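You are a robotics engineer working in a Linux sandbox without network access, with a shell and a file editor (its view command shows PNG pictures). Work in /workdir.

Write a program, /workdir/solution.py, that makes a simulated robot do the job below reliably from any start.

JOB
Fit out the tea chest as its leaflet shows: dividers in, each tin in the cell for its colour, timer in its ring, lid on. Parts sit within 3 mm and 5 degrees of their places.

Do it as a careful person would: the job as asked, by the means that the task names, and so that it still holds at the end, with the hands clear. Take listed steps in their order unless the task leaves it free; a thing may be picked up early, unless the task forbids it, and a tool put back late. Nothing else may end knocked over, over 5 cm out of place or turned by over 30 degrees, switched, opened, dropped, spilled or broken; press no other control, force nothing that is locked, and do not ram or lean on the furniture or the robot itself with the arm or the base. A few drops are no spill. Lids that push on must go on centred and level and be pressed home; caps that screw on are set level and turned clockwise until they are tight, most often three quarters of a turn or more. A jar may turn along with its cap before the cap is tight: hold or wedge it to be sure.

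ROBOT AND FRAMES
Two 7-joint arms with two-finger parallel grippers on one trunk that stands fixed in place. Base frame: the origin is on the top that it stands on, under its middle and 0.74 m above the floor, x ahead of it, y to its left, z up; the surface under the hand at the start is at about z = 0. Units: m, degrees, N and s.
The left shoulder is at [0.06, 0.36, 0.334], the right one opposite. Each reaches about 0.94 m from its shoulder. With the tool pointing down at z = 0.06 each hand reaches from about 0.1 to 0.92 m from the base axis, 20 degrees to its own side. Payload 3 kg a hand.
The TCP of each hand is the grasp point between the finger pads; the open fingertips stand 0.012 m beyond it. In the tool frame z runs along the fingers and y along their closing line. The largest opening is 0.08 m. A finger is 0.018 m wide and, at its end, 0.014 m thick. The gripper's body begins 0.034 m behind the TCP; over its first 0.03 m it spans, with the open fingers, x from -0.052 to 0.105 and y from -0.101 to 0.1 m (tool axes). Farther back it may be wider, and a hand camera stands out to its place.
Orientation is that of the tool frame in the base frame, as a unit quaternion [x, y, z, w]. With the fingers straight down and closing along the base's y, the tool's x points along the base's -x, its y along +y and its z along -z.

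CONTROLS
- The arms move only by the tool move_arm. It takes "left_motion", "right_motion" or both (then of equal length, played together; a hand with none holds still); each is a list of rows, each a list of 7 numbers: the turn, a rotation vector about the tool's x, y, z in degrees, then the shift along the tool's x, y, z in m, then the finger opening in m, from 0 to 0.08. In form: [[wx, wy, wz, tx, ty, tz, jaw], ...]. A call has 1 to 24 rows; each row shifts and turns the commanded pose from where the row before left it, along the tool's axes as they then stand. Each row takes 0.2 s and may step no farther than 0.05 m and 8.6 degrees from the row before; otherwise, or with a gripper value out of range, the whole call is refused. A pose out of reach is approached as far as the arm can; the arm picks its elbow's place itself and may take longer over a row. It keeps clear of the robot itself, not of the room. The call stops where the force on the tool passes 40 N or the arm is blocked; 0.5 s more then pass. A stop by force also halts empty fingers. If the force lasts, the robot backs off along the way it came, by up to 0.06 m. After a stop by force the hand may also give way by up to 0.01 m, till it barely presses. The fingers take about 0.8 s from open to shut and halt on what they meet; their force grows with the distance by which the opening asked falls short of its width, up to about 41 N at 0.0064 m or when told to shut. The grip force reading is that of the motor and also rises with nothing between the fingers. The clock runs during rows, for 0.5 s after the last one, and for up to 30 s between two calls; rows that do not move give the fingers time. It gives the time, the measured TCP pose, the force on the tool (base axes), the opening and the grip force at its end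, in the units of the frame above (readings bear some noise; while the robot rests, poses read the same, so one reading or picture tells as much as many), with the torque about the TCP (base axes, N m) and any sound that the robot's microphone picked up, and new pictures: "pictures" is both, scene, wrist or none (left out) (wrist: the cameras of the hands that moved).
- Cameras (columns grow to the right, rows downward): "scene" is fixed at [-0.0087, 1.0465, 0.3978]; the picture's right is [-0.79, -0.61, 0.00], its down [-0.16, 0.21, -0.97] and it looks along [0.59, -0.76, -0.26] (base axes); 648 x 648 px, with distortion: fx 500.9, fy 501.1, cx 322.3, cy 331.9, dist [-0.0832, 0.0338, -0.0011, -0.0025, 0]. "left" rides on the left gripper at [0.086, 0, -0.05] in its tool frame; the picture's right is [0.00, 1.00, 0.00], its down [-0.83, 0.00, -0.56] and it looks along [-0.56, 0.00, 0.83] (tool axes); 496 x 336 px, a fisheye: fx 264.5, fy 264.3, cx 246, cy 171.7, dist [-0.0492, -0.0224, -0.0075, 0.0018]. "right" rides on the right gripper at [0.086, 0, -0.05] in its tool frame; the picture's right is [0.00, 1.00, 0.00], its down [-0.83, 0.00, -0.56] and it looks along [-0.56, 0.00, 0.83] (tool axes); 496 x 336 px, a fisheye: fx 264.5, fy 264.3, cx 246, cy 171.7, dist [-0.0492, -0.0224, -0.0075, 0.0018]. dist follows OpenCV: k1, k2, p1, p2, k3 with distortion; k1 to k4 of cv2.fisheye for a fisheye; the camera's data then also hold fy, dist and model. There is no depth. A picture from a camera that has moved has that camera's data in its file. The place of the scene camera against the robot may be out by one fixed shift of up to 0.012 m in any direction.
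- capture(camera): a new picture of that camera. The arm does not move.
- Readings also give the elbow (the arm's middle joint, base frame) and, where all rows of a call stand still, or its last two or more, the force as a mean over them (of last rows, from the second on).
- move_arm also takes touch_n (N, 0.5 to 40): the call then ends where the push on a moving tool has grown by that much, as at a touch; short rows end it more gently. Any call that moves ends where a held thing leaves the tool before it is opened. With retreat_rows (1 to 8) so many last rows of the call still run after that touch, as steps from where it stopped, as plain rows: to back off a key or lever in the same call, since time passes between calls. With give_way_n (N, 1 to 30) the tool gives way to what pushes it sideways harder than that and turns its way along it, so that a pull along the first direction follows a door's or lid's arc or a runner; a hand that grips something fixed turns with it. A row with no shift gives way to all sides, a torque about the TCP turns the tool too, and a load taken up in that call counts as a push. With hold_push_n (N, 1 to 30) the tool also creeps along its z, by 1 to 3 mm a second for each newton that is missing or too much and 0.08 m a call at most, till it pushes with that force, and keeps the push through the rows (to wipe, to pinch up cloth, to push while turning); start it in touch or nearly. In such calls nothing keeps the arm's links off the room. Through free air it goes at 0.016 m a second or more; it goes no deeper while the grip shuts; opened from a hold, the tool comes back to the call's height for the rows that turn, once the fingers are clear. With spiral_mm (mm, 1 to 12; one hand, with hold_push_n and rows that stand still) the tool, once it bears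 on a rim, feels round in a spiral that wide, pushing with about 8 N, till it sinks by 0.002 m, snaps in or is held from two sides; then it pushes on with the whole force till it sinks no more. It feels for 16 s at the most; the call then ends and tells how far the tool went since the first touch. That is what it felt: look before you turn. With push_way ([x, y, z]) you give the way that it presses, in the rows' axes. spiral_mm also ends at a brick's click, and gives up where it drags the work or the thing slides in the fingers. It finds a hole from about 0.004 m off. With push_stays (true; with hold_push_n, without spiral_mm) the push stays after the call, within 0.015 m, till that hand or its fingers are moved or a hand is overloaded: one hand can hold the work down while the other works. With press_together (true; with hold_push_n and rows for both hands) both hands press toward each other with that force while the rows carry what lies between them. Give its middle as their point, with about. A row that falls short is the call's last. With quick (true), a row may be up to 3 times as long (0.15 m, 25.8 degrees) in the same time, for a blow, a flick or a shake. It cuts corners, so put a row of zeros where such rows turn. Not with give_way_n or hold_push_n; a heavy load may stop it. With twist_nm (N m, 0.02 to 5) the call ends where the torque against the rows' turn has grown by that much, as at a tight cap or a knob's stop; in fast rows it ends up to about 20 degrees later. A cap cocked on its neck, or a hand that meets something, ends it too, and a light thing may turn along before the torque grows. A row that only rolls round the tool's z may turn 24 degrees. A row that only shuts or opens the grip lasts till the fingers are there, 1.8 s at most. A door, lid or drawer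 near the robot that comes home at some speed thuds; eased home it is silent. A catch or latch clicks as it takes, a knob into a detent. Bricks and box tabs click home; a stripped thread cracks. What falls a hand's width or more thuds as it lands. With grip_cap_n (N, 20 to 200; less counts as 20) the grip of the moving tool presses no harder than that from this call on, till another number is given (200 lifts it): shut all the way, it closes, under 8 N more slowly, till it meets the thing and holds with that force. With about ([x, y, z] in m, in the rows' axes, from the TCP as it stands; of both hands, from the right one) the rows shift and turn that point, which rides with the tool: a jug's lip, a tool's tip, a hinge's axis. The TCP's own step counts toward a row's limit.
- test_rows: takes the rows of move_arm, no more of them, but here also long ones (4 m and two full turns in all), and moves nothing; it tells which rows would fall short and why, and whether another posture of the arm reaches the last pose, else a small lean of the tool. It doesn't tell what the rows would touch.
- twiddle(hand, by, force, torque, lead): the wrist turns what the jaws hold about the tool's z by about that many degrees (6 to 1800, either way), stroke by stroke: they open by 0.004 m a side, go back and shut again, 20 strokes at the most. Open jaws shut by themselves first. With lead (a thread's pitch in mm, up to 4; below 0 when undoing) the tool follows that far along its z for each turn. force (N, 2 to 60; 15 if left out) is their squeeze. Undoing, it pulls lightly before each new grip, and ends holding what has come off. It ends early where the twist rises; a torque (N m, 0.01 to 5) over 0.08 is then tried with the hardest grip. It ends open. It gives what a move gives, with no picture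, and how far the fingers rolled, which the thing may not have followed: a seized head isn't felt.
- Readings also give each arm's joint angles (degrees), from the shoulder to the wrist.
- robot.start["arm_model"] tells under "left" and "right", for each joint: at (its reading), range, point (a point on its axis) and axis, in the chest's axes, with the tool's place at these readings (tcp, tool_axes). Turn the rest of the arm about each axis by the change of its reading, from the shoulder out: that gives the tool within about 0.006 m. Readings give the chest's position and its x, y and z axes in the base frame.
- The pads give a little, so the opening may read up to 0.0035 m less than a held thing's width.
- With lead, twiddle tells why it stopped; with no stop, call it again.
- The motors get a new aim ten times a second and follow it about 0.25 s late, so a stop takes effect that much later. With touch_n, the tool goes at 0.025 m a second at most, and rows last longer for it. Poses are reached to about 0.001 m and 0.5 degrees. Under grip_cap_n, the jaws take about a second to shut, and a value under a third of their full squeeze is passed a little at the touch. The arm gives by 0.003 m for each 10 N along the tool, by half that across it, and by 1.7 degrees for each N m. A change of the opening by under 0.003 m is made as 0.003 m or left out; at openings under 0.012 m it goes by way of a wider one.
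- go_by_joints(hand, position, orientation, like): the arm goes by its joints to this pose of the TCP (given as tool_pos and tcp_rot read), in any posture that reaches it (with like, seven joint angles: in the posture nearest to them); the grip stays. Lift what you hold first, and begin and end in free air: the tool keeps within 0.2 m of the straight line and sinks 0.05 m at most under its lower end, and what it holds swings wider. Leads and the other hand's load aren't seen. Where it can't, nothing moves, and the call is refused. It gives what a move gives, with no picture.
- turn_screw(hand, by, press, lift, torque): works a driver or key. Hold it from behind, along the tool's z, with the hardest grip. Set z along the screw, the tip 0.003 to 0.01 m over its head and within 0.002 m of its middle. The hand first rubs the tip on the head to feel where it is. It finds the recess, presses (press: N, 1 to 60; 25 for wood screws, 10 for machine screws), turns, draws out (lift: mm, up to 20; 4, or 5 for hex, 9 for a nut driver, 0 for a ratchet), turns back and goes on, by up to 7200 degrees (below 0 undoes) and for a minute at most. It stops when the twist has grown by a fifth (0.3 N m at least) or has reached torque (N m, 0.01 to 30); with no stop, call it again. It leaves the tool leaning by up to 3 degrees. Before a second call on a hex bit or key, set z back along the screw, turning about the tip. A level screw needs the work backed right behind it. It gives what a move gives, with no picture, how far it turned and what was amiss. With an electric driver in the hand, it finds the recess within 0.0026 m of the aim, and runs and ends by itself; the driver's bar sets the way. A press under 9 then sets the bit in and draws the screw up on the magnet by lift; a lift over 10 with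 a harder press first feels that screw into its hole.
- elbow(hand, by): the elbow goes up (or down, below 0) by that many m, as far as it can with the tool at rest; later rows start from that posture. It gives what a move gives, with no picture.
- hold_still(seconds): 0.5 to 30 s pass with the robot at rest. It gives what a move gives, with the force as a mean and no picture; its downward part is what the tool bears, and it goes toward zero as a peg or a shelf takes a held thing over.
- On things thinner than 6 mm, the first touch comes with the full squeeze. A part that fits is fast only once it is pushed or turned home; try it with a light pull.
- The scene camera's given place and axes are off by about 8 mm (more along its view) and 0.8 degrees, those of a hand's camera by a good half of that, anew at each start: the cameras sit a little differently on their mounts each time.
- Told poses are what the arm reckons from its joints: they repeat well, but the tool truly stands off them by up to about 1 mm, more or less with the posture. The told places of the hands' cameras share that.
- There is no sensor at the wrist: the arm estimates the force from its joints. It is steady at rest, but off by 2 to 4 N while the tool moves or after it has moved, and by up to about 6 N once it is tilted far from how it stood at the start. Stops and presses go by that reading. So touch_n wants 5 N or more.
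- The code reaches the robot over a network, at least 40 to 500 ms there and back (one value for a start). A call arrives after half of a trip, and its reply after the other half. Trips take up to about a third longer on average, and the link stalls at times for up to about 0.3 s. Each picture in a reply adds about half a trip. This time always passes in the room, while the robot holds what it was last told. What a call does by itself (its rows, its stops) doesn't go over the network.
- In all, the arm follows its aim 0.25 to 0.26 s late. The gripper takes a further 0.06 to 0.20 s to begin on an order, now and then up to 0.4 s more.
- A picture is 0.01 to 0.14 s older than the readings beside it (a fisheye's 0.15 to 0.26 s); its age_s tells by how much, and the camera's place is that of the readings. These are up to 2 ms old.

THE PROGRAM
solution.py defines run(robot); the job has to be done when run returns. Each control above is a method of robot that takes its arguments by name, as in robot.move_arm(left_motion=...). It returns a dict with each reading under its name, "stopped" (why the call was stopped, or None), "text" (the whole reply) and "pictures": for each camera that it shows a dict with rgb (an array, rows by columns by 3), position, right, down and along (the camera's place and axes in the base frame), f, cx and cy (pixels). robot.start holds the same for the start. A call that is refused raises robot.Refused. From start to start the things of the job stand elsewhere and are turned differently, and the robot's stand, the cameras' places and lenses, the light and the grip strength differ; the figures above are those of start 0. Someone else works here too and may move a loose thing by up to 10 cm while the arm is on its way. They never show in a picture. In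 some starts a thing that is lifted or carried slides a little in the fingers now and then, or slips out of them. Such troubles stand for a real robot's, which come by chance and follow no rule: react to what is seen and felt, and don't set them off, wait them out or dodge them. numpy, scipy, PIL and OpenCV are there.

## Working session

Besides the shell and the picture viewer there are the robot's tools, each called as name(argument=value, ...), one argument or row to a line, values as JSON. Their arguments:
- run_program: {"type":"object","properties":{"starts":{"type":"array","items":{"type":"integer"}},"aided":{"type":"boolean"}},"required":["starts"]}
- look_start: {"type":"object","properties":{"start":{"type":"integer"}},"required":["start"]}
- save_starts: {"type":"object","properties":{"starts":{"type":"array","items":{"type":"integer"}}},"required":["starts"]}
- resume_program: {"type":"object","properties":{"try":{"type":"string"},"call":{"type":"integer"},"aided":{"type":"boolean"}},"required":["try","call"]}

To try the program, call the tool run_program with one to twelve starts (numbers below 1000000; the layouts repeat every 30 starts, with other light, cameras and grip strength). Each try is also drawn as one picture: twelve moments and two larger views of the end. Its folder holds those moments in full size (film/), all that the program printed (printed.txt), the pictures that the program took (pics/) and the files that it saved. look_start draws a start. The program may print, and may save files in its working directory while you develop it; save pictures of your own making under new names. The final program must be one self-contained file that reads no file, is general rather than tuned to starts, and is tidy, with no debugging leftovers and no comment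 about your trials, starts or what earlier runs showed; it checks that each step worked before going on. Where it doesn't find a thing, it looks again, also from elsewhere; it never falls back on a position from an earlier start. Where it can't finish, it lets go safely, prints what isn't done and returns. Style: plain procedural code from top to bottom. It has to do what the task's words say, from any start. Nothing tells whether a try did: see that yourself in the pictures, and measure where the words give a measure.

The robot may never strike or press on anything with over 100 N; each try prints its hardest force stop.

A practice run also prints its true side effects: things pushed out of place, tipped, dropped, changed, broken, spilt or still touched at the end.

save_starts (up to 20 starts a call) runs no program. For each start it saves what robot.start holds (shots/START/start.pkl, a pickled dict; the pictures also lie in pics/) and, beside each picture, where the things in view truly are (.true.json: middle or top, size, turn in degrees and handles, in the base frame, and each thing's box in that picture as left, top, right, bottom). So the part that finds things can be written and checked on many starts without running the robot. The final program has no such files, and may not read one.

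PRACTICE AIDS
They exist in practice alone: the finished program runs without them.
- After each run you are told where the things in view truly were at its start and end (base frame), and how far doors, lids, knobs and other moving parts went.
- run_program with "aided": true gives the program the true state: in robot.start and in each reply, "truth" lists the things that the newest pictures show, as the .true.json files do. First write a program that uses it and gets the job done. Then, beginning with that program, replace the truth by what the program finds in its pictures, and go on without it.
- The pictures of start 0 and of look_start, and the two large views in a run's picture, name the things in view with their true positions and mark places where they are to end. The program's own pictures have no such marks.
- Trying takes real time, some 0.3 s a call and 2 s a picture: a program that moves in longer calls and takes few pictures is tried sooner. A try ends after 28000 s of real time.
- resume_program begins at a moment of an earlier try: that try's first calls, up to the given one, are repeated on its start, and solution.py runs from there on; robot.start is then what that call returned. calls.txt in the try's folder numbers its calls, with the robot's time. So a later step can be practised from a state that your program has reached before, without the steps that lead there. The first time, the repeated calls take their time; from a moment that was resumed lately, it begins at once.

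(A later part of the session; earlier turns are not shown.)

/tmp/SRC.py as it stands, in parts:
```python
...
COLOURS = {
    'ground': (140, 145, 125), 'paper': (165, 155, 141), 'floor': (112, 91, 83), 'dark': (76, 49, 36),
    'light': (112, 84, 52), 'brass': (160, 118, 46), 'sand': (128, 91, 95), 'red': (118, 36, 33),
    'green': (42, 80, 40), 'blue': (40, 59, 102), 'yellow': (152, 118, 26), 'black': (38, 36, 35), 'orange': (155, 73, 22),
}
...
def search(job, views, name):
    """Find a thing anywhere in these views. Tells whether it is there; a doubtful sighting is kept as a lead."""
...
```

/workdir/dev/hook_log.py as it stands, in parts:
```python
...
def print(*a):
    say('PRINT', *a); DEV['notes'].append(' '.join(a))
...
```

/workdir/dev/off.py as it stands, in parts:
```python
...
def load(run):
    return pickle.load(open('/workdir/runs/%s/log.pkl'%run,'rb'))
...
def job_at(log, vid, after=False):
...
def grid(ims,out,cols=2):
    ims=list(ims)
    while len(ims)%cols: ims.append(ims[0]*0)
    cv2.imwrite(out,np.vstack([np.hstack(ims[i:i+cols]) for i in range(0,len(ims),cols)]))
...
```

```bash
cd /workdir && cat dev/hook_log.py dev/h_sab.py dev/sub.py dev/sum.sh dev/tr.sh dev/zoom.py dev/off.py dev/tsearch2.py; ls runs | tail -20; ls dev
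```

```text
import pickle, time, copy, sys, builtins, traceback
DEV = {'truth': {}, 'log': [], 't0': time.time(), 'calls': 0, 'depth': 0, 'checks': {}, 'quiet': 0, 'notes': [], 'now': 0}
def fmt(T):
    e = Rotation.from_matrix(T[:3,:3]).as_euler('ZYX', degrees=True)
    return '(%.1f %.1f %.1f | %.1f %.1f %.1f)' % (*(T[:3,3]*1000), *e)
def say(*a):
    with open('trace.txt', 'a') as f: f.write('%3d %s' % (DEV['calls'], ' '*DEV['depth']) + ' '.join(str(x) for x in a) + '\n')
def print(*a):
    say('PRINT', *a); DEV['notes'].append(' '.join(a))
class Proxy:
    def __init__(s, r): s.r = r; s.start = r.start; s.Refused = r.Refused
    def __getattr__(s, k):
        f = getattr(s.r, k)
        def g(**kw):
            try: r = f(**kw)
            except s.Refused as x: say('REFUSED', k, str(x)[:80]); raise
            finally: DEV['calls'] += 1
            if r.get('truth'): DEV['truth'] = r['truth']
            if k == 'test_rows':
                open('tests.txt', 'a').write('%d %s of %d: %s\n' % (DEV['calls'], list(kw)[0][:5], len(list(kw.values())[0]), r['text'][:260]))
            elif k != 'capture':
                extra = {q: r[q] for q in r if not any(w in q for w in ('tool_pos','tcp_rot','force','torque','gripper_','joint','elbow','chest ','time','text','pictures','truth','stopped','taken','head','so far'))}
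                h = kw.get('hand') or ('left' if 'left_motion' in kw else 'right')
                if r.get('stopped') or extra:
                    say('!!', h, str(r.get('stopped')).split(':', 1)[-1].replace('the force on the tool changed by as much as was asked', 'TOUCH')[:60], str(extra or '')[:200], r.get(h+'_contact_force'), r.get(h+'_tool_pos'), r.get(h+'_gripper_width'))
                if k == 'go_by_joints': say('joints', h, 'took %.1f s' % (r['time'] - DEV['now']), r[h+'_joint angles'])
                DEV['now'] = r['time']
                DEV['log'].append(('call', DEV['calls'], h, r['time'], r[h+'_tool_pos'], r[h+'_tcp_rot'], r[h+'_contact_force'], r[h+'_torque'], r[h+'_gripper_width'], r[h+'_joint angles']))
            return r
        return g
def slim(v):
    return {**{k: (np.clip(x + 0.5, 0, 255).astype(np.uint8) if k == 'rgb' else x) for k, x in v.items() if k not in ('hands', 'angles', 'odds')}, 'balanced': True}
_photograph = photograph
def photograph(job, hand):
    v = _photograph(job, hand); v['id'] = DEV['calls']; v['truth'] = DEV['truth']
    v['widths'] = {h: job['reading'][h+'_gripper_width'] for h in HANDS}
    DEV['log'].append(('view', slim(v), copy.deepcopy(job['things']), dict(job['mount'])))
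    return v
def record(job, views, names):
    DEV['log'].append(('fit', [(v['id'], v['sway']) for v in views], copy.deepcopy(job['things']), dict(job['mount']), list(names)))
_fit = fit
def fit(job, views, freedom, reaches, calibrate=False):
    out = _fit(job, views, freedom, reaches, calibrate); DEV['fits'] = DEV.get('fits', 0) + 1
    if calibrate: record(job, views, freedom); say('calibrate', [v['id'] for v in views], '%d %.2f' % out['chest'], 'mount' + fmt(job['mount'][views[0]['hand']]))
    return out
_best_fit = best_fit
def best_fit(job, views, name, poses, freedom, *a, **k):
    before = job['things'][name]['pose']
    out = _best_fit(job, views, name, poses, freedom, *a, **k); T = job['things'][name]
    if not DEV['quiet'] and (out or len(poses) == 1):
        record(job, views, freedom); say('fit' if len(poses) == 1 else 'REFIT', [v['id'] for v in views], name, '%.2f' % out, 'd' + fmt(inv(before) @ T['pose']))
    DEV['share'] = out or DEV.get('share', 0)
    return out
def wrap(name, show=lambda *a: '', quiet=0):
    f = globals()[name]
    def g(job, *a, **k):
        DEV['quiet'] += quiet
        try: out = f(job, *a, **k)
        finally: DEV['quiet'] -= quiet
        t = show(job, out, *a)
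        if t: say(name, t)
        return out
    globals()[name] = g
def held(job, hand):
    n = [n for n, t in job['things'].items() if t['on'] == hand]
    return fmt(inv(where(job, 'chest')) @ where(job, n[0])) if n and 'chest' in job['things'] else ''
def show_search(job, out, views, name):
    record(job, views, [name])
    return '%s %s %.2f %s' % ([v['id'] for v in views], name, DEV.pop('share', 0), fmt(where(job, name)) if out else 'NO')
wrap('search', show_search, 1)
def show_grasp(job, out, name):
    g = grips(name)[out[1]][1]
    return '%s #%d cramp %.0f s%.0f %s open %.3f' % (out[0], out[1], 1000*cramp(job, out[0], shifted(where(job, name) @ g, z=0.1)), abs(g[0,3])*1000, hand_angles(job, out[0], where(job, name) @ g).round(0), out[2])
wrap('plan_grasp', show_grasp)
wrap('put_down', lambda job, out, hand, name: fmt(where(job, name)))
_watch = watch
def watch(job, hand, name, own):
    out = _watch(job, hand, name, own)
    if out:
        first = [e[1] for e in DEV['log'] if e[0] == 'view' and e[1]['id'] == out[0]['id']][0]
        say('watch', out[0]['id'], fmt(inv(first['told']) @ out[0]['told'])); first['told'] = out[0]['told']
    return out
wrap('travel', lambda job, out, hand, end, *a: '' if out else 'FAILED %s %s' % (hand, fmt(end)))
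wrap('move', lambda job, out, hand, path, *a: '' if out else 'short %s by %s %s' % (hand, fmt(inv(path[-1]) @ tool_pose(job, hand)), held(job, hand)))
wrap('settle', lambda job, out, hand, *a: held(job, hand))
wrap('lower', lambda job, out, hand, *a: '%s F %s' % (held(job, hand), job['reading'][hand+'_contact_force']))
wrap('agreement', lambda job, out, view, name: '[%d] %s fill %.2f spill %.2f' % (view['id'], name, *out))
wrap('set_jaw', lambda job, out, hand, o: '' if o else '%.4f' % out)
def checkpoint(job):
    DEV['checks'][DEV['calls']] = copy.deepcopy({**{k: v for k, v in job.items() if k not in ('robot', 'reading')}, 'bare': job['bare'].astype(np.float16), 'start': {'arm_model': job['robot'].start['arm_model']}})
_fit_in = fit_in
def fit_in(job, name, attempt):
    DEV['depth'] = 0; checkpoint(job); say('>', name, attempt, 't=%.0f real %.0f' % (job['reading']['time'], time.time()-DEV['t0'])); DEV['depth'] = 1
    return _fit_in(job, name, attempt)
for _n in ('pick_up', 'line_up', 'lower', 'check'):
    def _g(job, *a, _f=globals()[_n], _n=_n):
        checkpoint(job); say('-', _n); return _f(job, *a)
    globals()[_n] = _g
def resumed(robot, folder, call):
    job = pickle.load(open('/workdir/runs/%s/checks.pkl' % folder, 'rb'))[call]
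    DEV['calls'] = call; robot.start = {**robot.start, **job.pop('start')}; job.setdefault('bare', np.zeros(TABLE.shape[:2]))
    return {**job, 'robot': robot, 'reading': robot.start}
_run = run
def run(robot):
    try: globals().get('dev_run', _run)(Proxy(robot))
    except Exception: say(traceback.format_exc()); DEV['notes'].append('CRASH')
    say('end t=%.0f real %.0f' % (DEV['now'], time.time()-DEV['t0'])); pickle.dump(DEV['log'], open('log.pkl', 'wb')); pickle.dump(DEV['checks'], open('checks.pkl', 'wb'))
    builtins.print(len(DEV['notes']) - 1, 'setbacks;', DEV['notes'][-1:])
SAB = {'done': set(), 'names': NAMES}
_line_up_sab = line_up
def line_up(job, hand, name, seat):
    if name in SAB['names'] and name not in SAB['done']:
        SAB['done'].add(name)
        rng = np.random.default_rng(int(abs(job['robot'].start['left_tool_pos'][1]) * 1e4) + list(STEPS).index(name))
        end = shifted(where(job, 'chest') @ seat, z=0.1 - seat[2, 3]) @ inv(job['things'][name]['pose'])
        path = next(clear_routes(job, hand, tool_pose(job, hand), end, load_of(job, hand)))
        poses = divide(job, hand, [tool_pose(job, hand), path[0], *path[:-1], path[-2], end, end, end], 0.03, 7.5)
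        k = int(rng.integers(2, len(poses) - 3))
        rows = rows_through(poses[:k + 1], 0.0) + rows_through(poses[k:k + 3], 0.06)
        if len(rows) > 24: job['robot'].move_arm(**{hand + '_motion': rows[:-24]})
        job['reading'] = job['robot'].move_arm(**{hand + '_motion': rows[-24:]})
        say('SAB', name, k, len(poses), fmt(inv(where(job, 'chest')) @ where(job, name)))
        job['jaw'][hand] = 0.08; lose(job, name)
        raise Setback('dropped on purpose')
    return _line_up_sab(job, hand, name, seat)
def sub(path, old, new):
    path='/workdir/src/'+path; s=open(path).read(); assert s.count(old)==1,(path,old,s.count(old)); open(path,'w').write(s.replace(old,new))
def swap(path, start, end, new):
    path='/workdir/src/'+path; s=open(path).read(); a=s.index(start); b=s.index(end,a+1) if end else len(s); open(path,'w').write(s[:a]+new+s[b:])
#!/bin/bash
# sum.sh run_number : setbacks and odd events of each start
for d in $(ls -d /workdir/runs/$1_start* | sort -V); do echo "== $(basename $d) $(grep ' end t=' $d/trace.txt | cut -c1-40)"; grep -E "PRINT|Trace|Error|out of reach|blocked|passed|leant|REFUSED|SAB" $d/trace.txt | grep -v "fitted out" | cut -c1-${W:-110} | awk '{k=$0; sub(/^ *[0-9]+ +/,"",k); if(k!=p) print; p=k}' | head -${N:-6}; done
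#!/bin/bash
# tr.sh run_dir from_pattern to_pattern
sed -n "/${2:-.}/,/${3:-^zzz}/p" /workdir/runs/$1/trace.txt | sed 's/the force on the tool changed by as much as was ask[a-z]*/TOUCH/; s/-0\.0 /0 /g; s/ 0\.0 / 0 /g' | cut -c1-${W:-150}
from off import *
# zoom.py scale crop cols run:id,name ...
ims=[]; logs={}
for a in sys.argv[4:]:
    run,rest=a.split(':'); vid,*names=rest.split(','); names=[n.replace('_',' ') for n in names]
    if run not in logs: logs[run]=load(run)
    log=logs[run]; job,v=job_at(log,int(vid))
    for f in log:
        if f[0]=='fit' and int(vid) in [i for i,_ in f[1]] and names[0] in f[4] and names[0] in f[2]:
            job['things'],job['mount']=f[2],f[3]; v['sway']=dict(f[1])[int(vid)]
    ims.append(overlay(job,v,names,float(sys.argv[1]),crop=int(sys.argv[2])))
grid(ims,'/workdir/v/o.png',int(sys.argv[3]))
"""offline helpers: load solution modules (no hooks) and logs"""
import pickle, glob, sys, copy, time
import numpy as np
src=''.join(open(f).read()+'\n\n' for f in sorted(glob.glob('/workdir/src/[a-z]_*.py')))
exec(compile(src,'SRC','exec'),globals())
open('/tmp/SRC.py','w').write(src)
def fmt(T):
    e = Rotation.from_matrix(T[:3,:3]).as_euler('ZYX', degrees=True)
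    return '(%.1f %.1f %.1f | %.1f %.1f %.1f)' % (*(T[:3,3]*1000), *e)
def load(run):
    return pickle.load(open('/workdir/runs/%s/log.pkl'%run,'rb'))
def fat(v,job=None):
    v=dict(v); v['rgb']=v['rgb'].astype(np.float32); v['angles']=np.linspace(0,1.3,600)
    v['hands']={h:hand_model(v['widths'][h]) for h in HANDS}
    if job is not None:
        if v.get('balanced'): job['balance'][v['hand']]=np.float32([1,1,1])
        develop(job,v)
    return v
def views_of(log):
    return {e[1]['id']:e for e in log if e[0]=='view'}
def job_at(log, vid, after=False):
    e=views_of(log)[vid]; things,mount=e[2],e[3]; v=fat(e[1])
    if after:
        for f in log:
            if f[0]=='fit' and vid in [i for i,_ in f[1]]:
                things,mount=f[2],f[3]; v['sway']=dict(f[1])[vid]; break
    job={'leads':{},'things':copy.deepcopy(things),'mount':dict(mount),'balance':{},'slack':dict.fromkeys(HANDS,spread(0.15,0.015))}
    if not v.get('balanced'):
        first=[e[1] for e in log if e[0]=='view' and e[1]['hand']==v['hand']][0]; fat(first,job)
    sway=v['sway']; v=fat(e[1],job); v['sway']=sway
    return job, v
def overlay(job,v,names=None,scale=2,gain=1.0,crop=None):
    im=np.clip(v['rgb'][...,::-1]*gain,0,255).astype(np.uint8); im=cv2.resize(im,None,fx=scale,fy=scale,interpolation=cv2.INTER_CUBIC)
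    for k,n in enumerate(names if names is not None else job['things']):
        try: e=outline(job,v,n)
        except Exception as x: print(n,x); continue
        if not len(e['pixels']): continue
        o,st=measure(v,e,2); good=(np.abs(o)<0.8)&(st>0.1)
        for p,g in zip(e['pixels'],good): cv2.circle(im,tuple(np.round((p+0.5)*scale-0.5).astype(int).tolist()),1,[(255,255,0),(0,255,0),(0,255,255),(255,255,255)][k%4] if g else (255,0,255),-1 if scale>1.6 else 1)
    if crop:
        c=(project(v,(inv(camera_pose(job,v))@where(job,names[0],v)@[0,0,0.035,1])[:3])*scale).astype(int)
        im=cv2.getRectSubPix(im,(crop,crop),(float(c[0]),float(c[1])))
    im=np.ascontiguousarray(im[::-1,::-1]); cv2.putText(im,str(v.get('id','')),(5,15),0,0.5,(0,255,255),1)
    return im
def grid(ims,out,cols=2):
    ims=list(ims)
    while len(ims)%cols: ims.append(ims[0]*0)
    cv2.imwrite(out,np.vstack([np.hstack(ims[i:i+cols]) for i in range(0,len(ims),cols)]))
if __name__=='__main__':
    # off.py run:id[,names] ...
    ims=[]; logs={}
    for a in sys.argv[1:]:
        run,rest=a.split(':'); vid,*names=rest.split(',')
        log=logs.setdefault(run,None) or load(run); logs[run]=log
        job,v=job_at(log,int(vid),True)
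        ims.append(overlay(job,v,[n.replace('_',' ') for n in names],1.3))
    grid(ims,'/workdir/v/o.png',2)
import off
from off import *
# tsearch2.py run:id,id,id:name ...
ims=[]; shares=[]; _bf=off.best_fit
def bf(*a,**k):
    r=_bf(*a,**k); shares.append((round(r,2),fmt(a[0]['things'][a[2]]['pose'])) if r else 0); return r
off.best_fit=bf
for a in sys.argv[1:]:
    run,ids,name=a.split(':'); name=name.replace('_',' '); log=load(run); ids=[int(i) for i in ids.split(',')]
    job,_=job_at(log,ids[0]); job['tried']=[(name,)]; views=[job_at(log,i)[1] for i in ids]; job['things'].pop(name,None); shares.clear()
    t=time.time(); ok=search(job,views,name)
    truth=[t_ for v in views for t_ in v['truth'] if name.split()[0] in t_['name']][0]; c=[truth[k] for k in truth if k in('middle','centre','position','pos','center')]
    print(a,ok,shares,'%.0fs'%(time.time()-t), c or list(truth))
    if not ok: note(job,name,frame(np.array(c[0])-(0,0,0.035)))
    for v in views: ims.append(overlay(job,v,[name],2.5,crop=260))
grid(ims,'/workdir/v/o.png',6)
016_start42
017_start38
018_start42
018_start51
018_start63
019_start40
019_start41
019_start42
019_start63
020_start40
021_start40
021_start43
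021_start44
021_start45
021_start46
021_start47
021_start48
021_start49
021_start50
021_start52
build.sh
chest_track.py
colours.py
data.py
geo.py
geo_chest.py
geo_chest2.py
geo_parts.py
geo_tin.py
h_sab.py
h_x.py
hook_log.py
hook_probe.py
hook_probe2.py
hook_truth.py
lay_data.py
layouts.py
motion.py
off.py
sheet.py
src_015
sub.py
sum.sh
tr.sh
tsearch.py
tsearch2.py
vis0.py
zoom.py
```

```bash
cd /workdir && ls runs/021_start40 runs/021_start50 runs/021_start48; tail -30 runs/021_start40/trace.txt; tail -20 runs/021_start40/printed.txt
```

```text
runs/021_start40:
calls.txt
checks.pkl
film
film.png
log.pkl
pics
printed.txt
solution.py
tests.txt
trace.txt

runs/021_start48:
calls.txt
checks.pkl
film
film.png
log.pkl
pics
printed.txt
solution.py
tests.txt
trace.txt

runs/021_start50:
calls.txt
checks.pkl
film
film.png
log.pkl
pics
printed.txt
solution.py
tests.txt
trace.txt
452 > yellow tin 3 t=953 real 1495
452  - pick_up
452  PRINT yellow tin: there is no way to take hold of the yellow tin
452 > yellow tin 4 t=953 real 1496
452  - pick_up
452  PRINT yellow tin: there is no way to take hold of the yellow tin
452 > yellow tin 5 t=953 real 1497
452  - pick_up
452  PRINT yellow tin: there is no way to take hold of the yellow tin
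452 > yellow tin 6 t=953 real 1499
452  - pick_up
452  PRINT yellow tin: there is no way to take hold of the yellow tin
452 > yellow tin 7 t=953 real 1501
452  - pick_up
452  PRINT yellow tin: there is no way to take hold of the yellow tin
452 > yellow tin 8 t=953 real 1503
452  - pick_up
452  PRINT yellow tin: there is no way to take hold of the yellow tin
452 > yellow tin 9 t=953 real 1505
452  - pick_up
452  PRINT yellow tin: there is no way to take hold of the yellow tin
452 > yellow tin 10 t=953 real 1507
452  - pick_up
452  PRINT yellow tin: there is no way to take hold of the yellow tin
452 > yellow tin 11 t=953 real 1509
452  - pick_up
452  PRINT yellow tin: there is no way to take hold of the yellow tin
453  joints right took 17.9 s [-59.0, -11.9, -1.0, 130.7, -0.1, 61.2, -60.0]
453  PRINT Not done: yellow tin, black tin, orange tin, timer, lid
453  end t=971 real 1526
15 setbacks; ['Not done: yellow tin, black tin, orange tin, timer, lid']
```

```bash
cd /workdir && grep -n "" runs/021_start40/trace.txt | sed -n '/> yellow tin 0/,/> yellow tin 3/p' | cut -c1-200; echo; sed -n '/> orange tin 0/,/> orange tin 3/p' runs/021_start50/trace.txt | cut -c1-200; tail -8 runs/021_start50/tests.txt | cut -c1-300; ls runs/021_start40/film
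```

```text
171:399 > yellow tin 0 t=828 real 1293
172:399  - pick_up
173:404  plan_grasp left #59 cramp 0 s0 [28. 31. -0.] open 0.052
174:407  fit [407] yellow tin 0.61 d(-0.9 0.8 0.1 | 0.3 0.0 -0.0)
175:409  fit [409] yellow tin 0.46 d(-0.3 0.2 0.1 | 0.1 0.0 0.0)
176:409  PRINT yellow tin: the yellow tin is not where it was
177:409 > yellow tin 1 t=846 real 1315
178:412  travel FAILED left (78.7 550.7 291.9 | 160.0 -10.0 180.0)
179:421  travel FAILED left (179.2 376.7 291.9 | -100.0 -10.0 180.0)
180:424  fit [415, 418, 424] orange tin 0.97 d(-0.5 0.1 0.2 | -0.3 0.0 0.0)
181:424  search [415, 418, 424] yellow tin 0.90 (200.5 503.0 8.9 | 43.6 11.7 0.4)
182:424  - pick_up
183:428  plan_grasp left #12 cramp 16 s0 [44. 22.  0.] open 0.052
184:431  fit [431] yellow tin 0.95 d(-0.1 0.1 -0.5 | -0.7 -0.0 0.1)
185:433  fit [433] yellow tin 0.98 d(-0.1 0.1 -0.3 | -0.0 0.1 -0.0)
186:435  set_jaw 0.0333
187:437  - line_up
188:439  !! left  the held thing left the tool; the commanded pose is now the {'heard': 'thud'} [-0.1, 1.4, 0.5] [0.3494, 0.2517, 0.1735] 0.0
189:439  PRINT yellow tin: the yellow tin slipped out of the fingers
190:439 > yellow tin 2 t=896 real 1383
191:448  search [442, 445, 448] yellow tin 0.88 (328.5 303.6 33.3 | -84.2 19.3 88.0)
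192:448  - pick_up
193:452  joints left took 3.2 s [-58.0, -11.8, -1.9, 130.7, -0.6, 61.2, -59.6]
194:452  PRINT yellow tin: there is no way to take hold of the yellow tin
195:452 > yellow tin 3 t=953 real 1495

417 > orange tin 0 t=771 real 1273
417  - pick_up
422  plan_grasp left #84 cramp 0 s0 [12. 34. -0.] open 0.052
425  fit [425] orange tin 0.97 d(0.4 0.2 0.4 | -0.2 0.0 -0.0)
427  fit [427] orange tin 1.00 d(0.1 -0.0 -0.2 | 0.2 0.1 0.0)
429  set_jaw 0.0332
431  - line_up
433  !! left  the held thing left the tool; the commanded pose is now the {'heard': 'thud'} [-0.8, -1.5, -1.2] [0.3663, 0.3365, 0.1733] 0.0
433  PRINT orange tin: the orange tin slipped out of the fingers
433 > orange tin 1 t=795 real 1304
442  search [436, 439, 442] orange tin 0.90 (279.3 361.9 31.2 | -114.6 -0.1 89.8)
442  - pick_up
446  joints left took 1.4 s [-58.6, -11.8, -1.3, 130.5, -0.3, 61.3, -59.8]
459  PRINT orange tin: there is no way to take hold of the orange tin
459 > orange tin 2 t=820 real 1350
459  - pick_up
472  PRINT orange tin: there is no way to take hold of the orange tin
472 > orange tin 3 t=820 real 1363
582 right of 23: right hand would fall short: row 11, 12, 13, 14, 15, 16, 17, 18, 19, 20, 21, 22, 23 (row 11: joint 1, 2, 7 at its end (1 is at the shoulder); short by 0.033 m and 6.0 degrees; no clear posture reaches the last pose from here; it does with the tool turned by [1
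583 right of 23: right hand would fall short: row 11, 12, 13, 14, 15, 16, 17, 18, 19, 20, 21, 22, 23 (row 11: joint 1, 2, 7 at its end (1 is at the shoulder); short by 0.036 m and 7.0 degrees; no clear posture reaches the last pose from here; it does with the tool turned by [1
584 right of 23: right hand would fall short: row 7, 8, 9, 10, 11, 12, 13, 14, 15, 16, 17, 18, 19, 20, 21, 22, 23 (row 7: joint 2, 7 at its end (1 is at the shoulder); short by 0.029 m and 35.0 degrees; no clear posture reaches the last pose from here; it does with the tool tu
585 right of 23: right hand would fall short: row 7, 8, 9, 10, 11, 12, 13, 14, 15, 16, 17, 18, 19, 20, 21, 22, 23 (row 7: joint 2, 7 at its end (1 is at the shoulder); short by 0.028 m and 35.0 degrees; no clear posture reaches the last pose from here; it does with the tool tu
586 right of 23: right hand would fall short: row 7, 8, 9, 10, 12, 13, 14, 15, 16, 17, 18, 19, 20, 21, 22, 23 (row 7: joint 2, 7 at its end (1 is at the shoulder); short by 0.028 m and 35.0 degrees; no clear posture reaches the last pose from here)
587 left_ of 20: left hand would fall short: row 17, 18 (row 17: joint 4 at its end (1 is at the shoulder); short by 0.015 m and 0.0 degrees; another posture of the arm reaches the last pose)
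588 left_ of 21: left hand would fall short: row 17, 18, 19 (row 17: joint 4 at its end (1 is at the shoulder); short by 0.004 m and 0.0 degrees; another posture of the arm reaches the last pose)
589 left_ of 21: left hand would fall short: row 17, 18, 19 (row 17: joint 4 at its end (1 is at the shoulder); short by 0.007 m and 0.0 degrees; no clear posture reaches the last pose from here; it does with the tool turned by [-14.0, 6.0, 0.0] degrees about the base axes)
00_0s.png
01_42s.png
02_79s.png
03_119s.png
04_177s.png
05_249s.png
06_307s.png
07_434s.png
08_598s.png
09_778s.png
10_866s.png
11_971s.png
```

```bash
cd /workdir/dev && python off.py 021_start40:442,yellow_tin 021_start40:445,yellow_tin 021_start40:448,yellow_tin 021_start50:439,orange_tin 021_start50:442,orange_tin 021_start40:424,yellow_tin; grep -n "^44[6-9]\|^45[0-9]" ../runs/021_start50/tests.txt | cut -c1-260
```

```text
yellow tin 'yellow tin'
117:447 right of 24: right hand would fall short: row 10, 11, 12, 13, 14, 15, 16, 17, 18, 19, 20, 21, 22, 23, 24 (row 10: joint 1, 2 at its end (1 is at the shoulder); short by 0.031 m and 6.0 degrees; no clear posture reaches the last pose from here)
118:448 left_ of 21: left hand would fall short: row 16, 17, 18, 19 (row 16: joint 4 at its end (1 is at the shoulder); short by 0.03 m and 0.0 degrees; no clear posture reaches the last pose from here; it does with the tool turned by [-5.0, 14.0, -3.0] degree
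119:449 left_ of 21: left hand would fall short: row 16, 18, 19 (row 16: joint 4 at its end (1 is at the shoulder); short by 0.03 m and 0.0 degrees; no clear posture reaches the last pose from here; it does with the tool turned by [-9.0, 27.0, -9.0] degrees ab
120:450 left_ of 24: left hand would fall short: row 17, 18, 19, 20, 21, 22, 23, 24 (row 17: joint 4 at its end (1 is at the shoulder); short by 0.008 m and 0.0 degrees; no clear posture reaches the last pose from here)
121:451 right of 23: right hand would fall short: row 11, 12, 13, 14, 15, 16, 17, 18, 19, 20, 21, 22, 23 (row 11: joint 1, 2, 7 at its end (1 is at the shoulder); short by 0.032 m and 6.0 degrees; no clear posture reaches the last pose from here; it does with 
122:452 right of 23: right hand would fall short: row 11, 12, 13, 14, 15, 16, 17, 18, 19, 20, 21, 22, 23 (row 11: joint 1, 2, 7 at its end (1 is at the shoulder); short by 0.033 m and 6.0 degrees; no clear posture reaches the last pose from here; it does with 
123:453 right of 23: right hand would fall short: row 11, 12, 13, 14, 15, 16, 17, 18, 19, 20, 21, 22, 23 (row 11: joint 1, 2, 7 at its end (1 is at the shoulder); short by 0.036 m and 7.0 degrees; no clear posture reaches the last pose from here; it does with 
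124:454 right of 23: right hand would fall short: row 7, 8, 9, 10, 11, 12, 13, 14, 15, 16, 17, 18, 19, 20, 21, 22, 23 (row 7: joint 2, 7 at its end (1 is at the shoulder); short by 0.029 m and 35.0 degrees; no clear posture reaches the last pose from here; it 
125:455 right of 23: right hand would fall short: row 7, 8, 9, 10, 11, 12, 13, 14, 15, 16, 17, 18, 19, 20, 21, 22, 23 (row 7: joint 2, 7 at its end (1 is at the shoulder); short by 0.028 m and 35.0 degrees; no clear posture reaches the last pose from here; it 
126:456 right of 23: right hand would fall short: row 7, 8, 9, 10, 12, 13, 14, 15, 16, 17, 18, 19, 20, 21, 22, 23 (row 7: joint 2, 7 at its end (1 is at the shoulder); short by 0.028 m and 35.0 degrees; no clear posture reaches the last pose from here)
127:457 left_ of 20: left hand would fall short: row 17, 18 (row 17: joint 4 at its end (1 is at the shoulder); short by 0.015 m and 0.0 degrees; another posture of the arm reaches the last pose)
128:458 left_ of 21: left hand would fall short: row 17, 18, 19 (row 17: joint 4 at its end (1 is at the shoulder); short by 0.004 m and 0.0 degrees; another posture of the arm reaches the last pose)
129:459 left_ of 21: left hand would fall short: row 17, 18, 19 (row 17: joint 4 at its end (1 is at the shoulder); short by 0.007 m and 0.0 degrees; no clear posture reaches the last pose from here; it does with the tool turned by [-14.0, 6.0, 0.0] degrees ab
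```

View /workdir/v/o.png

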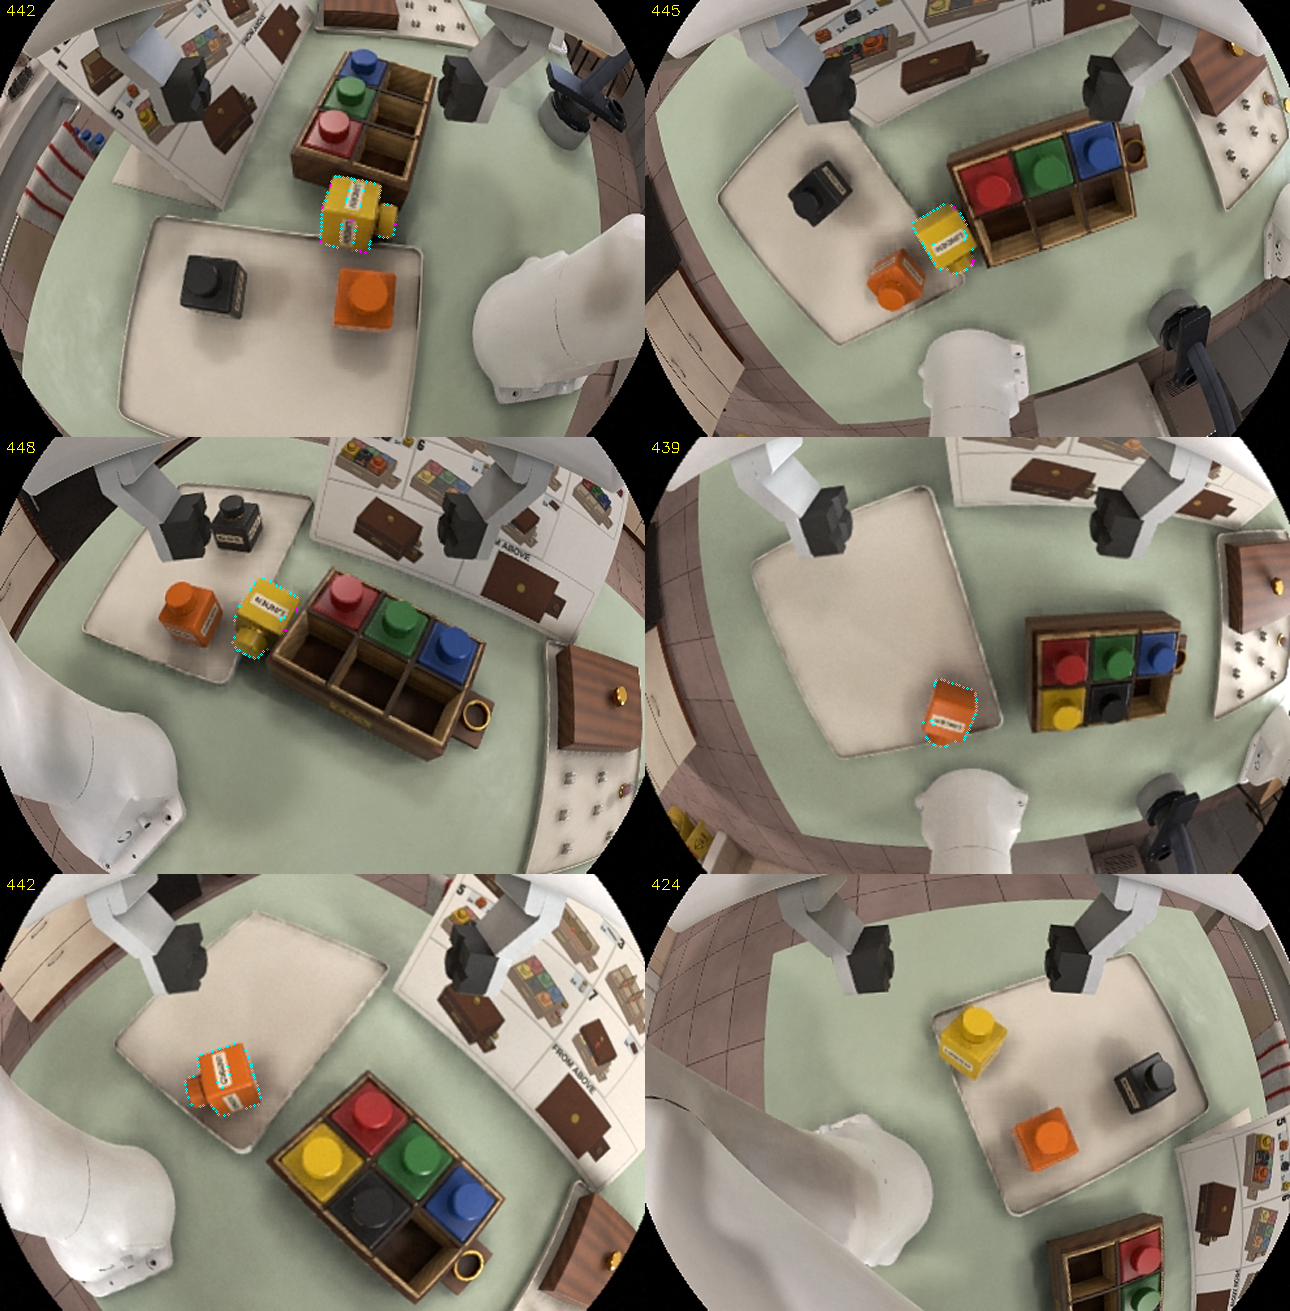

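```bash
cd /workdir && for d in runs/0*; do f=$d/trace.txt; [ -f $f ] || f=$d/printed.txt; grep -H "slipped" $f | grep -v "^$" | sed 's/runs\///; s/\/trace.txt//; s/\/printed.txt//' | cut -c1-100 | head -4; done; echo; grep -l "left the tool" runs/*/calls.txt runs/*/trace.txt runs/*/printed.txt 2>/dev/null | wc -l; ls runs | wc -l; grep -c "set_jaw" runs/0*/trace.txt | awk -F: '{s+=$2} END {print s}'
```

```text
015_start25:445  PRINT lid: the lid slipped out of the fingers
015_start33:339  PRINT blue tin: the blue tin slipped out of the fingers
015_start33:398  PRINT yellow tin: the yellow tin slipped out of the fingers
015_start38:363  PRINT yellow tin: the yellow tin slipped out of the fingers
015_start38:416  PRINT black tin: the black tin slipped out of the fingers
015_start39:422  PRINT lid: the lid slipped out of the fingers
018_start63:517  PRINT green tin: the green tin slipped out of the fingers
018_start63:601  PRINT yellow tin: the yellow tin slipped out of the fingers
021_start40:241  PRINT red tin: the red tin slipped out of the fingers
021_start40:301  PRINT green tin: the green tin slipped out of the fingers
021_start40:439  PRINT yellow tin: the yellow tin slipped out of the fingers
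021_start43:333  PRINT yellow tin: the yellow tin slipped out of the fingers
021_start48:101  PRINT long divider: the long divider slipped out of the fingers
021_start50:252  PRINT red tin: the red tin slipped out of the fingers
021_start50:433  PRINT orange tin: the orange tin slipped out of the fingers

6
56
270
```

```bash
cd /workdir && sed -n '/> long divider 0/,/> long divider 3/p' runs/021_start48/trace.txt | cut -c1-170 | tail -22
```

```text
 99  fit [92, 96] chest 0.90 d(-0.5 0.3 -0.9 | 0.0 -0.0 0.1)
 99  fit [92, 96] long divider 0.93 d(-0.8 -1.3 -0.5 | 0.1 -0.2 0.3)
101  !! right  the held thing left the tool; the commanded pose is now the  [-0.8, 1.5, 0.6] [0.3697, -0.0091, 0.1488] 0.0
101  PRINT long divider: the long divider slipped out of the fingers
101 > long divider 1 t=261 real 432
110  search [104, 107, 110] long divider 0.41 NO
114  joints right took 5.8 s [-139.1, -11.7, -5.6, 130.6, -1.2, 61.2, -59.1]
115  joints left took 3.6 s [-59.3, -11.8, -0.6, 130.6, -0.2, 61.4, -59.6]
118  travel FAILED left (261.0 316.3 200.7 | 100.0 -10.0 -180.0)
128  travel FAILED left (191.9 196.6 200.7 | -160.0 -10.0 -180.0)
131  fit [122, 125, 131] green tin 0.75 d(0.1 -0.2 0.0 | -0.0 -0.0 -0.0)
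131  fit [122, 125, 131] yellow tin 0.74 d(0.5 -0.1 -0.2 | 0.5 0.1 -0.1)
131  fit [122, 125, 131] black tin 0.93 d(0.3 -0.2 -0.0 | -0.6 0.1 -0.0)
131  fit [122, 125, 131] orange tin 0.92 d(-0.1 0.1 0.5 | -0.6 0.1 0.1)
131  search [122, 125, 131] long divider 0.64 NO
140  search [134, 137, 140] long divider 0.96 (675.7 197.3 45.8 | -178.8 -31.3 2.3)
140  - pick_up
281  PRINT long divider: there is no way to take hold of the long divider
281 > long divider 2 t=434 real 1347
281  - pick_up
419  PRINT long divider: there is no way to take hold of the long divider
419 > long divider 3 t=434 real 1540
```

```bash
cd /workdir && python - <<'P'
import glob,re
for f in sorted(glob.glob('runs/0*/trace.txt')):
    stage=''; out=[]
    for l in open(f):
        m=re.match(r'\s*\d+\s+- (\w+)',l)
        if m: stage=m.group(1)
        if 'slipped' in l: out.append('SLIP '+l.split('PRINT')[1].split(':')[0].strip())
        m=re.search(r'(fit|REFIT) \[.*?\] (.*?) (\d\.\d\d) d\((\S+) (\S+) (\S+) \| (\S+) (\S+) (\S+)\)',l)
        if m and stage=='line_up' and m.group(2)!='chest':
            v=[float(x) for x in m.groups()[3:]]
            if abs(v[2])>1.8 or max(map(abs,v[3:]))>3.5: out.append('%s z%.1f r%.0f,%.0f,%.0f (%s)'%(m.group(2).split()[0],v[2],*v[3:],m.group(3)))
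    if out: print(f[5:-10],'; '.join(out[:10]))
P
```

```text
015_start25 SLIP lid; lid z-5.0 r-0,0,-0 (0.80)
015_start31 long z-2.0 r0,0,0 (0.93); lid z-3.4 r-0,1,-0 (0.54); lid z-2.2 r0,-1,0 (0.74)
015_start33 second z-3.6 r0,5,-0 (0.96); SLIP blue tin; SLIP yellow tin; yellow z-2.9 r3,0,-1 (0.95)
015_start34 green z-0.1 r4,-0,-0 (0.92)
015_start35 green z-0.9 r-4,0,-1 (0.96)
015_start37 red z0.3 r0,-0,6 (0.96)
015_start38 SLIP yellow tin; SLIP black tin
015_start39 SLIP lid
017_start38 black z0.9 r-0,-1,4 (0.83); black z3.2 r0,-0,1 (0.30); black z0.9 r-0,0,-22 (0.36); black z0.3 r-0,0,-12 (0.55); black z9.0 r8,-4,22 (0.55); black z1.2 r1,-1,6 (0.78); black z0.5 r-0,-1,7 (0.79)
018_start42 long z2.3 r0,0,-0 (0.86)
018_start51 timer z-0.5 r0,-6,0 (0.70)
018_start63 first z-3.8 r0,5,-0 (0.95); SLIP green tin; SLIP yellow tin
019_start41 long z7.8 r1,8,0 (0.87); second z10.3 r-0,18,-0 (0.75)
019_start42 long z2.1 r0,0,0 (0.90); long z12.8 r-0,12,-0 (0.84); long z12.9 r-0,14,-0 (0.92); first z2.0 r-0,1,0 (0.94)
021_start40 SLIP red tin; red z-3.9 r-2,-1,-0 (0.89); SLIP green tin; SLIP yellow tin
021_start43 blue z-1.3 r-4,-1,0 (0.99); SLIP yellow tin
021_start48 SLIP long divider
021_start50 SLIP red tin; SLIP orange tin
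```

```bash
cd /workdir/dev && python off.py 021_start48:104,chest 021_start48:107,chest 021_start48:110,chest 021_start48:137,long_divider,leaflet
```

```text
(no output)
```

View /workdir/v/o.png

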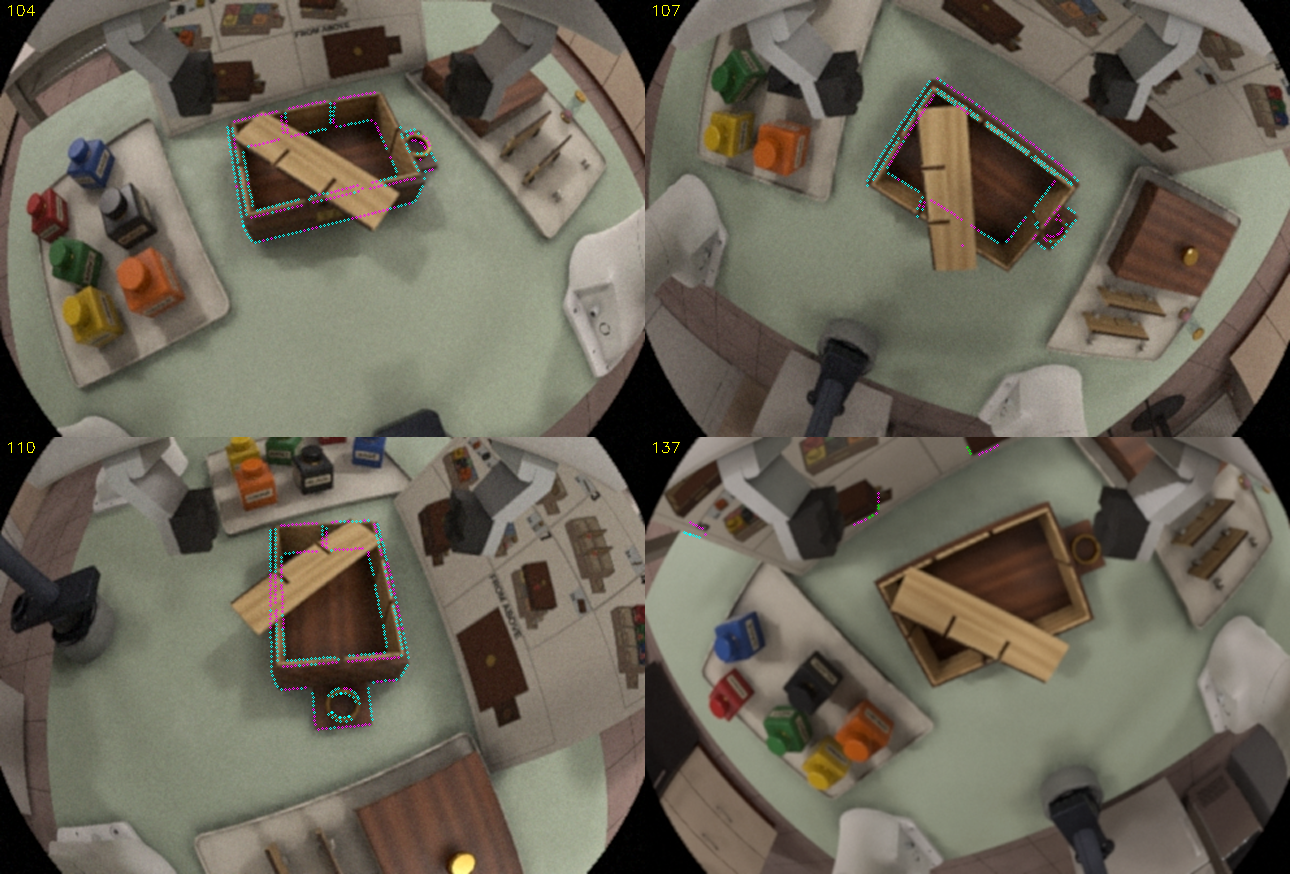

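```bash
cd /workdir/dev && cat > /tmp/t.py <<'P'
import sys; sys.path.insert(0,'/workdir/dev')
from off import *
log=load('021_start48'); ims=[]
for i,(x0,y0) in ((107,(190,100)),(137,(150,110)),(104,(180,130))):
    job,v=job_at(log,i)
    im=np.clip(v['rgb'][...,::-1],0,255).astype(np.uint8)
    names=list(v['odds']); arg=np.argmax([v['odds'][n] for n in names],0); cl=np.uint8([COLOURS[n][::-1] for n in names])[arg]
    for a in (im,cl): ims.append(cv2.resize(a[y0:y0+160,x0:x0+160],None,fx=3.2,fy=3.2,interpolation=cv2.INTER_CUBIC if a is im else cv2.INTER_NEAREST))
    if i==107:
        p=v['rgb'][336-1-190+3:336-1-190+9, 496-1-235:496-1-228].reshape(-1,3); print(p.mean(0))
grid([ims[k] for k in (0,2,4,1,3,5)],'/workdir/v/o.png',3)
P
python /tmp/t.py
```

```text
[135.80952 107.38095  70.35714]
```

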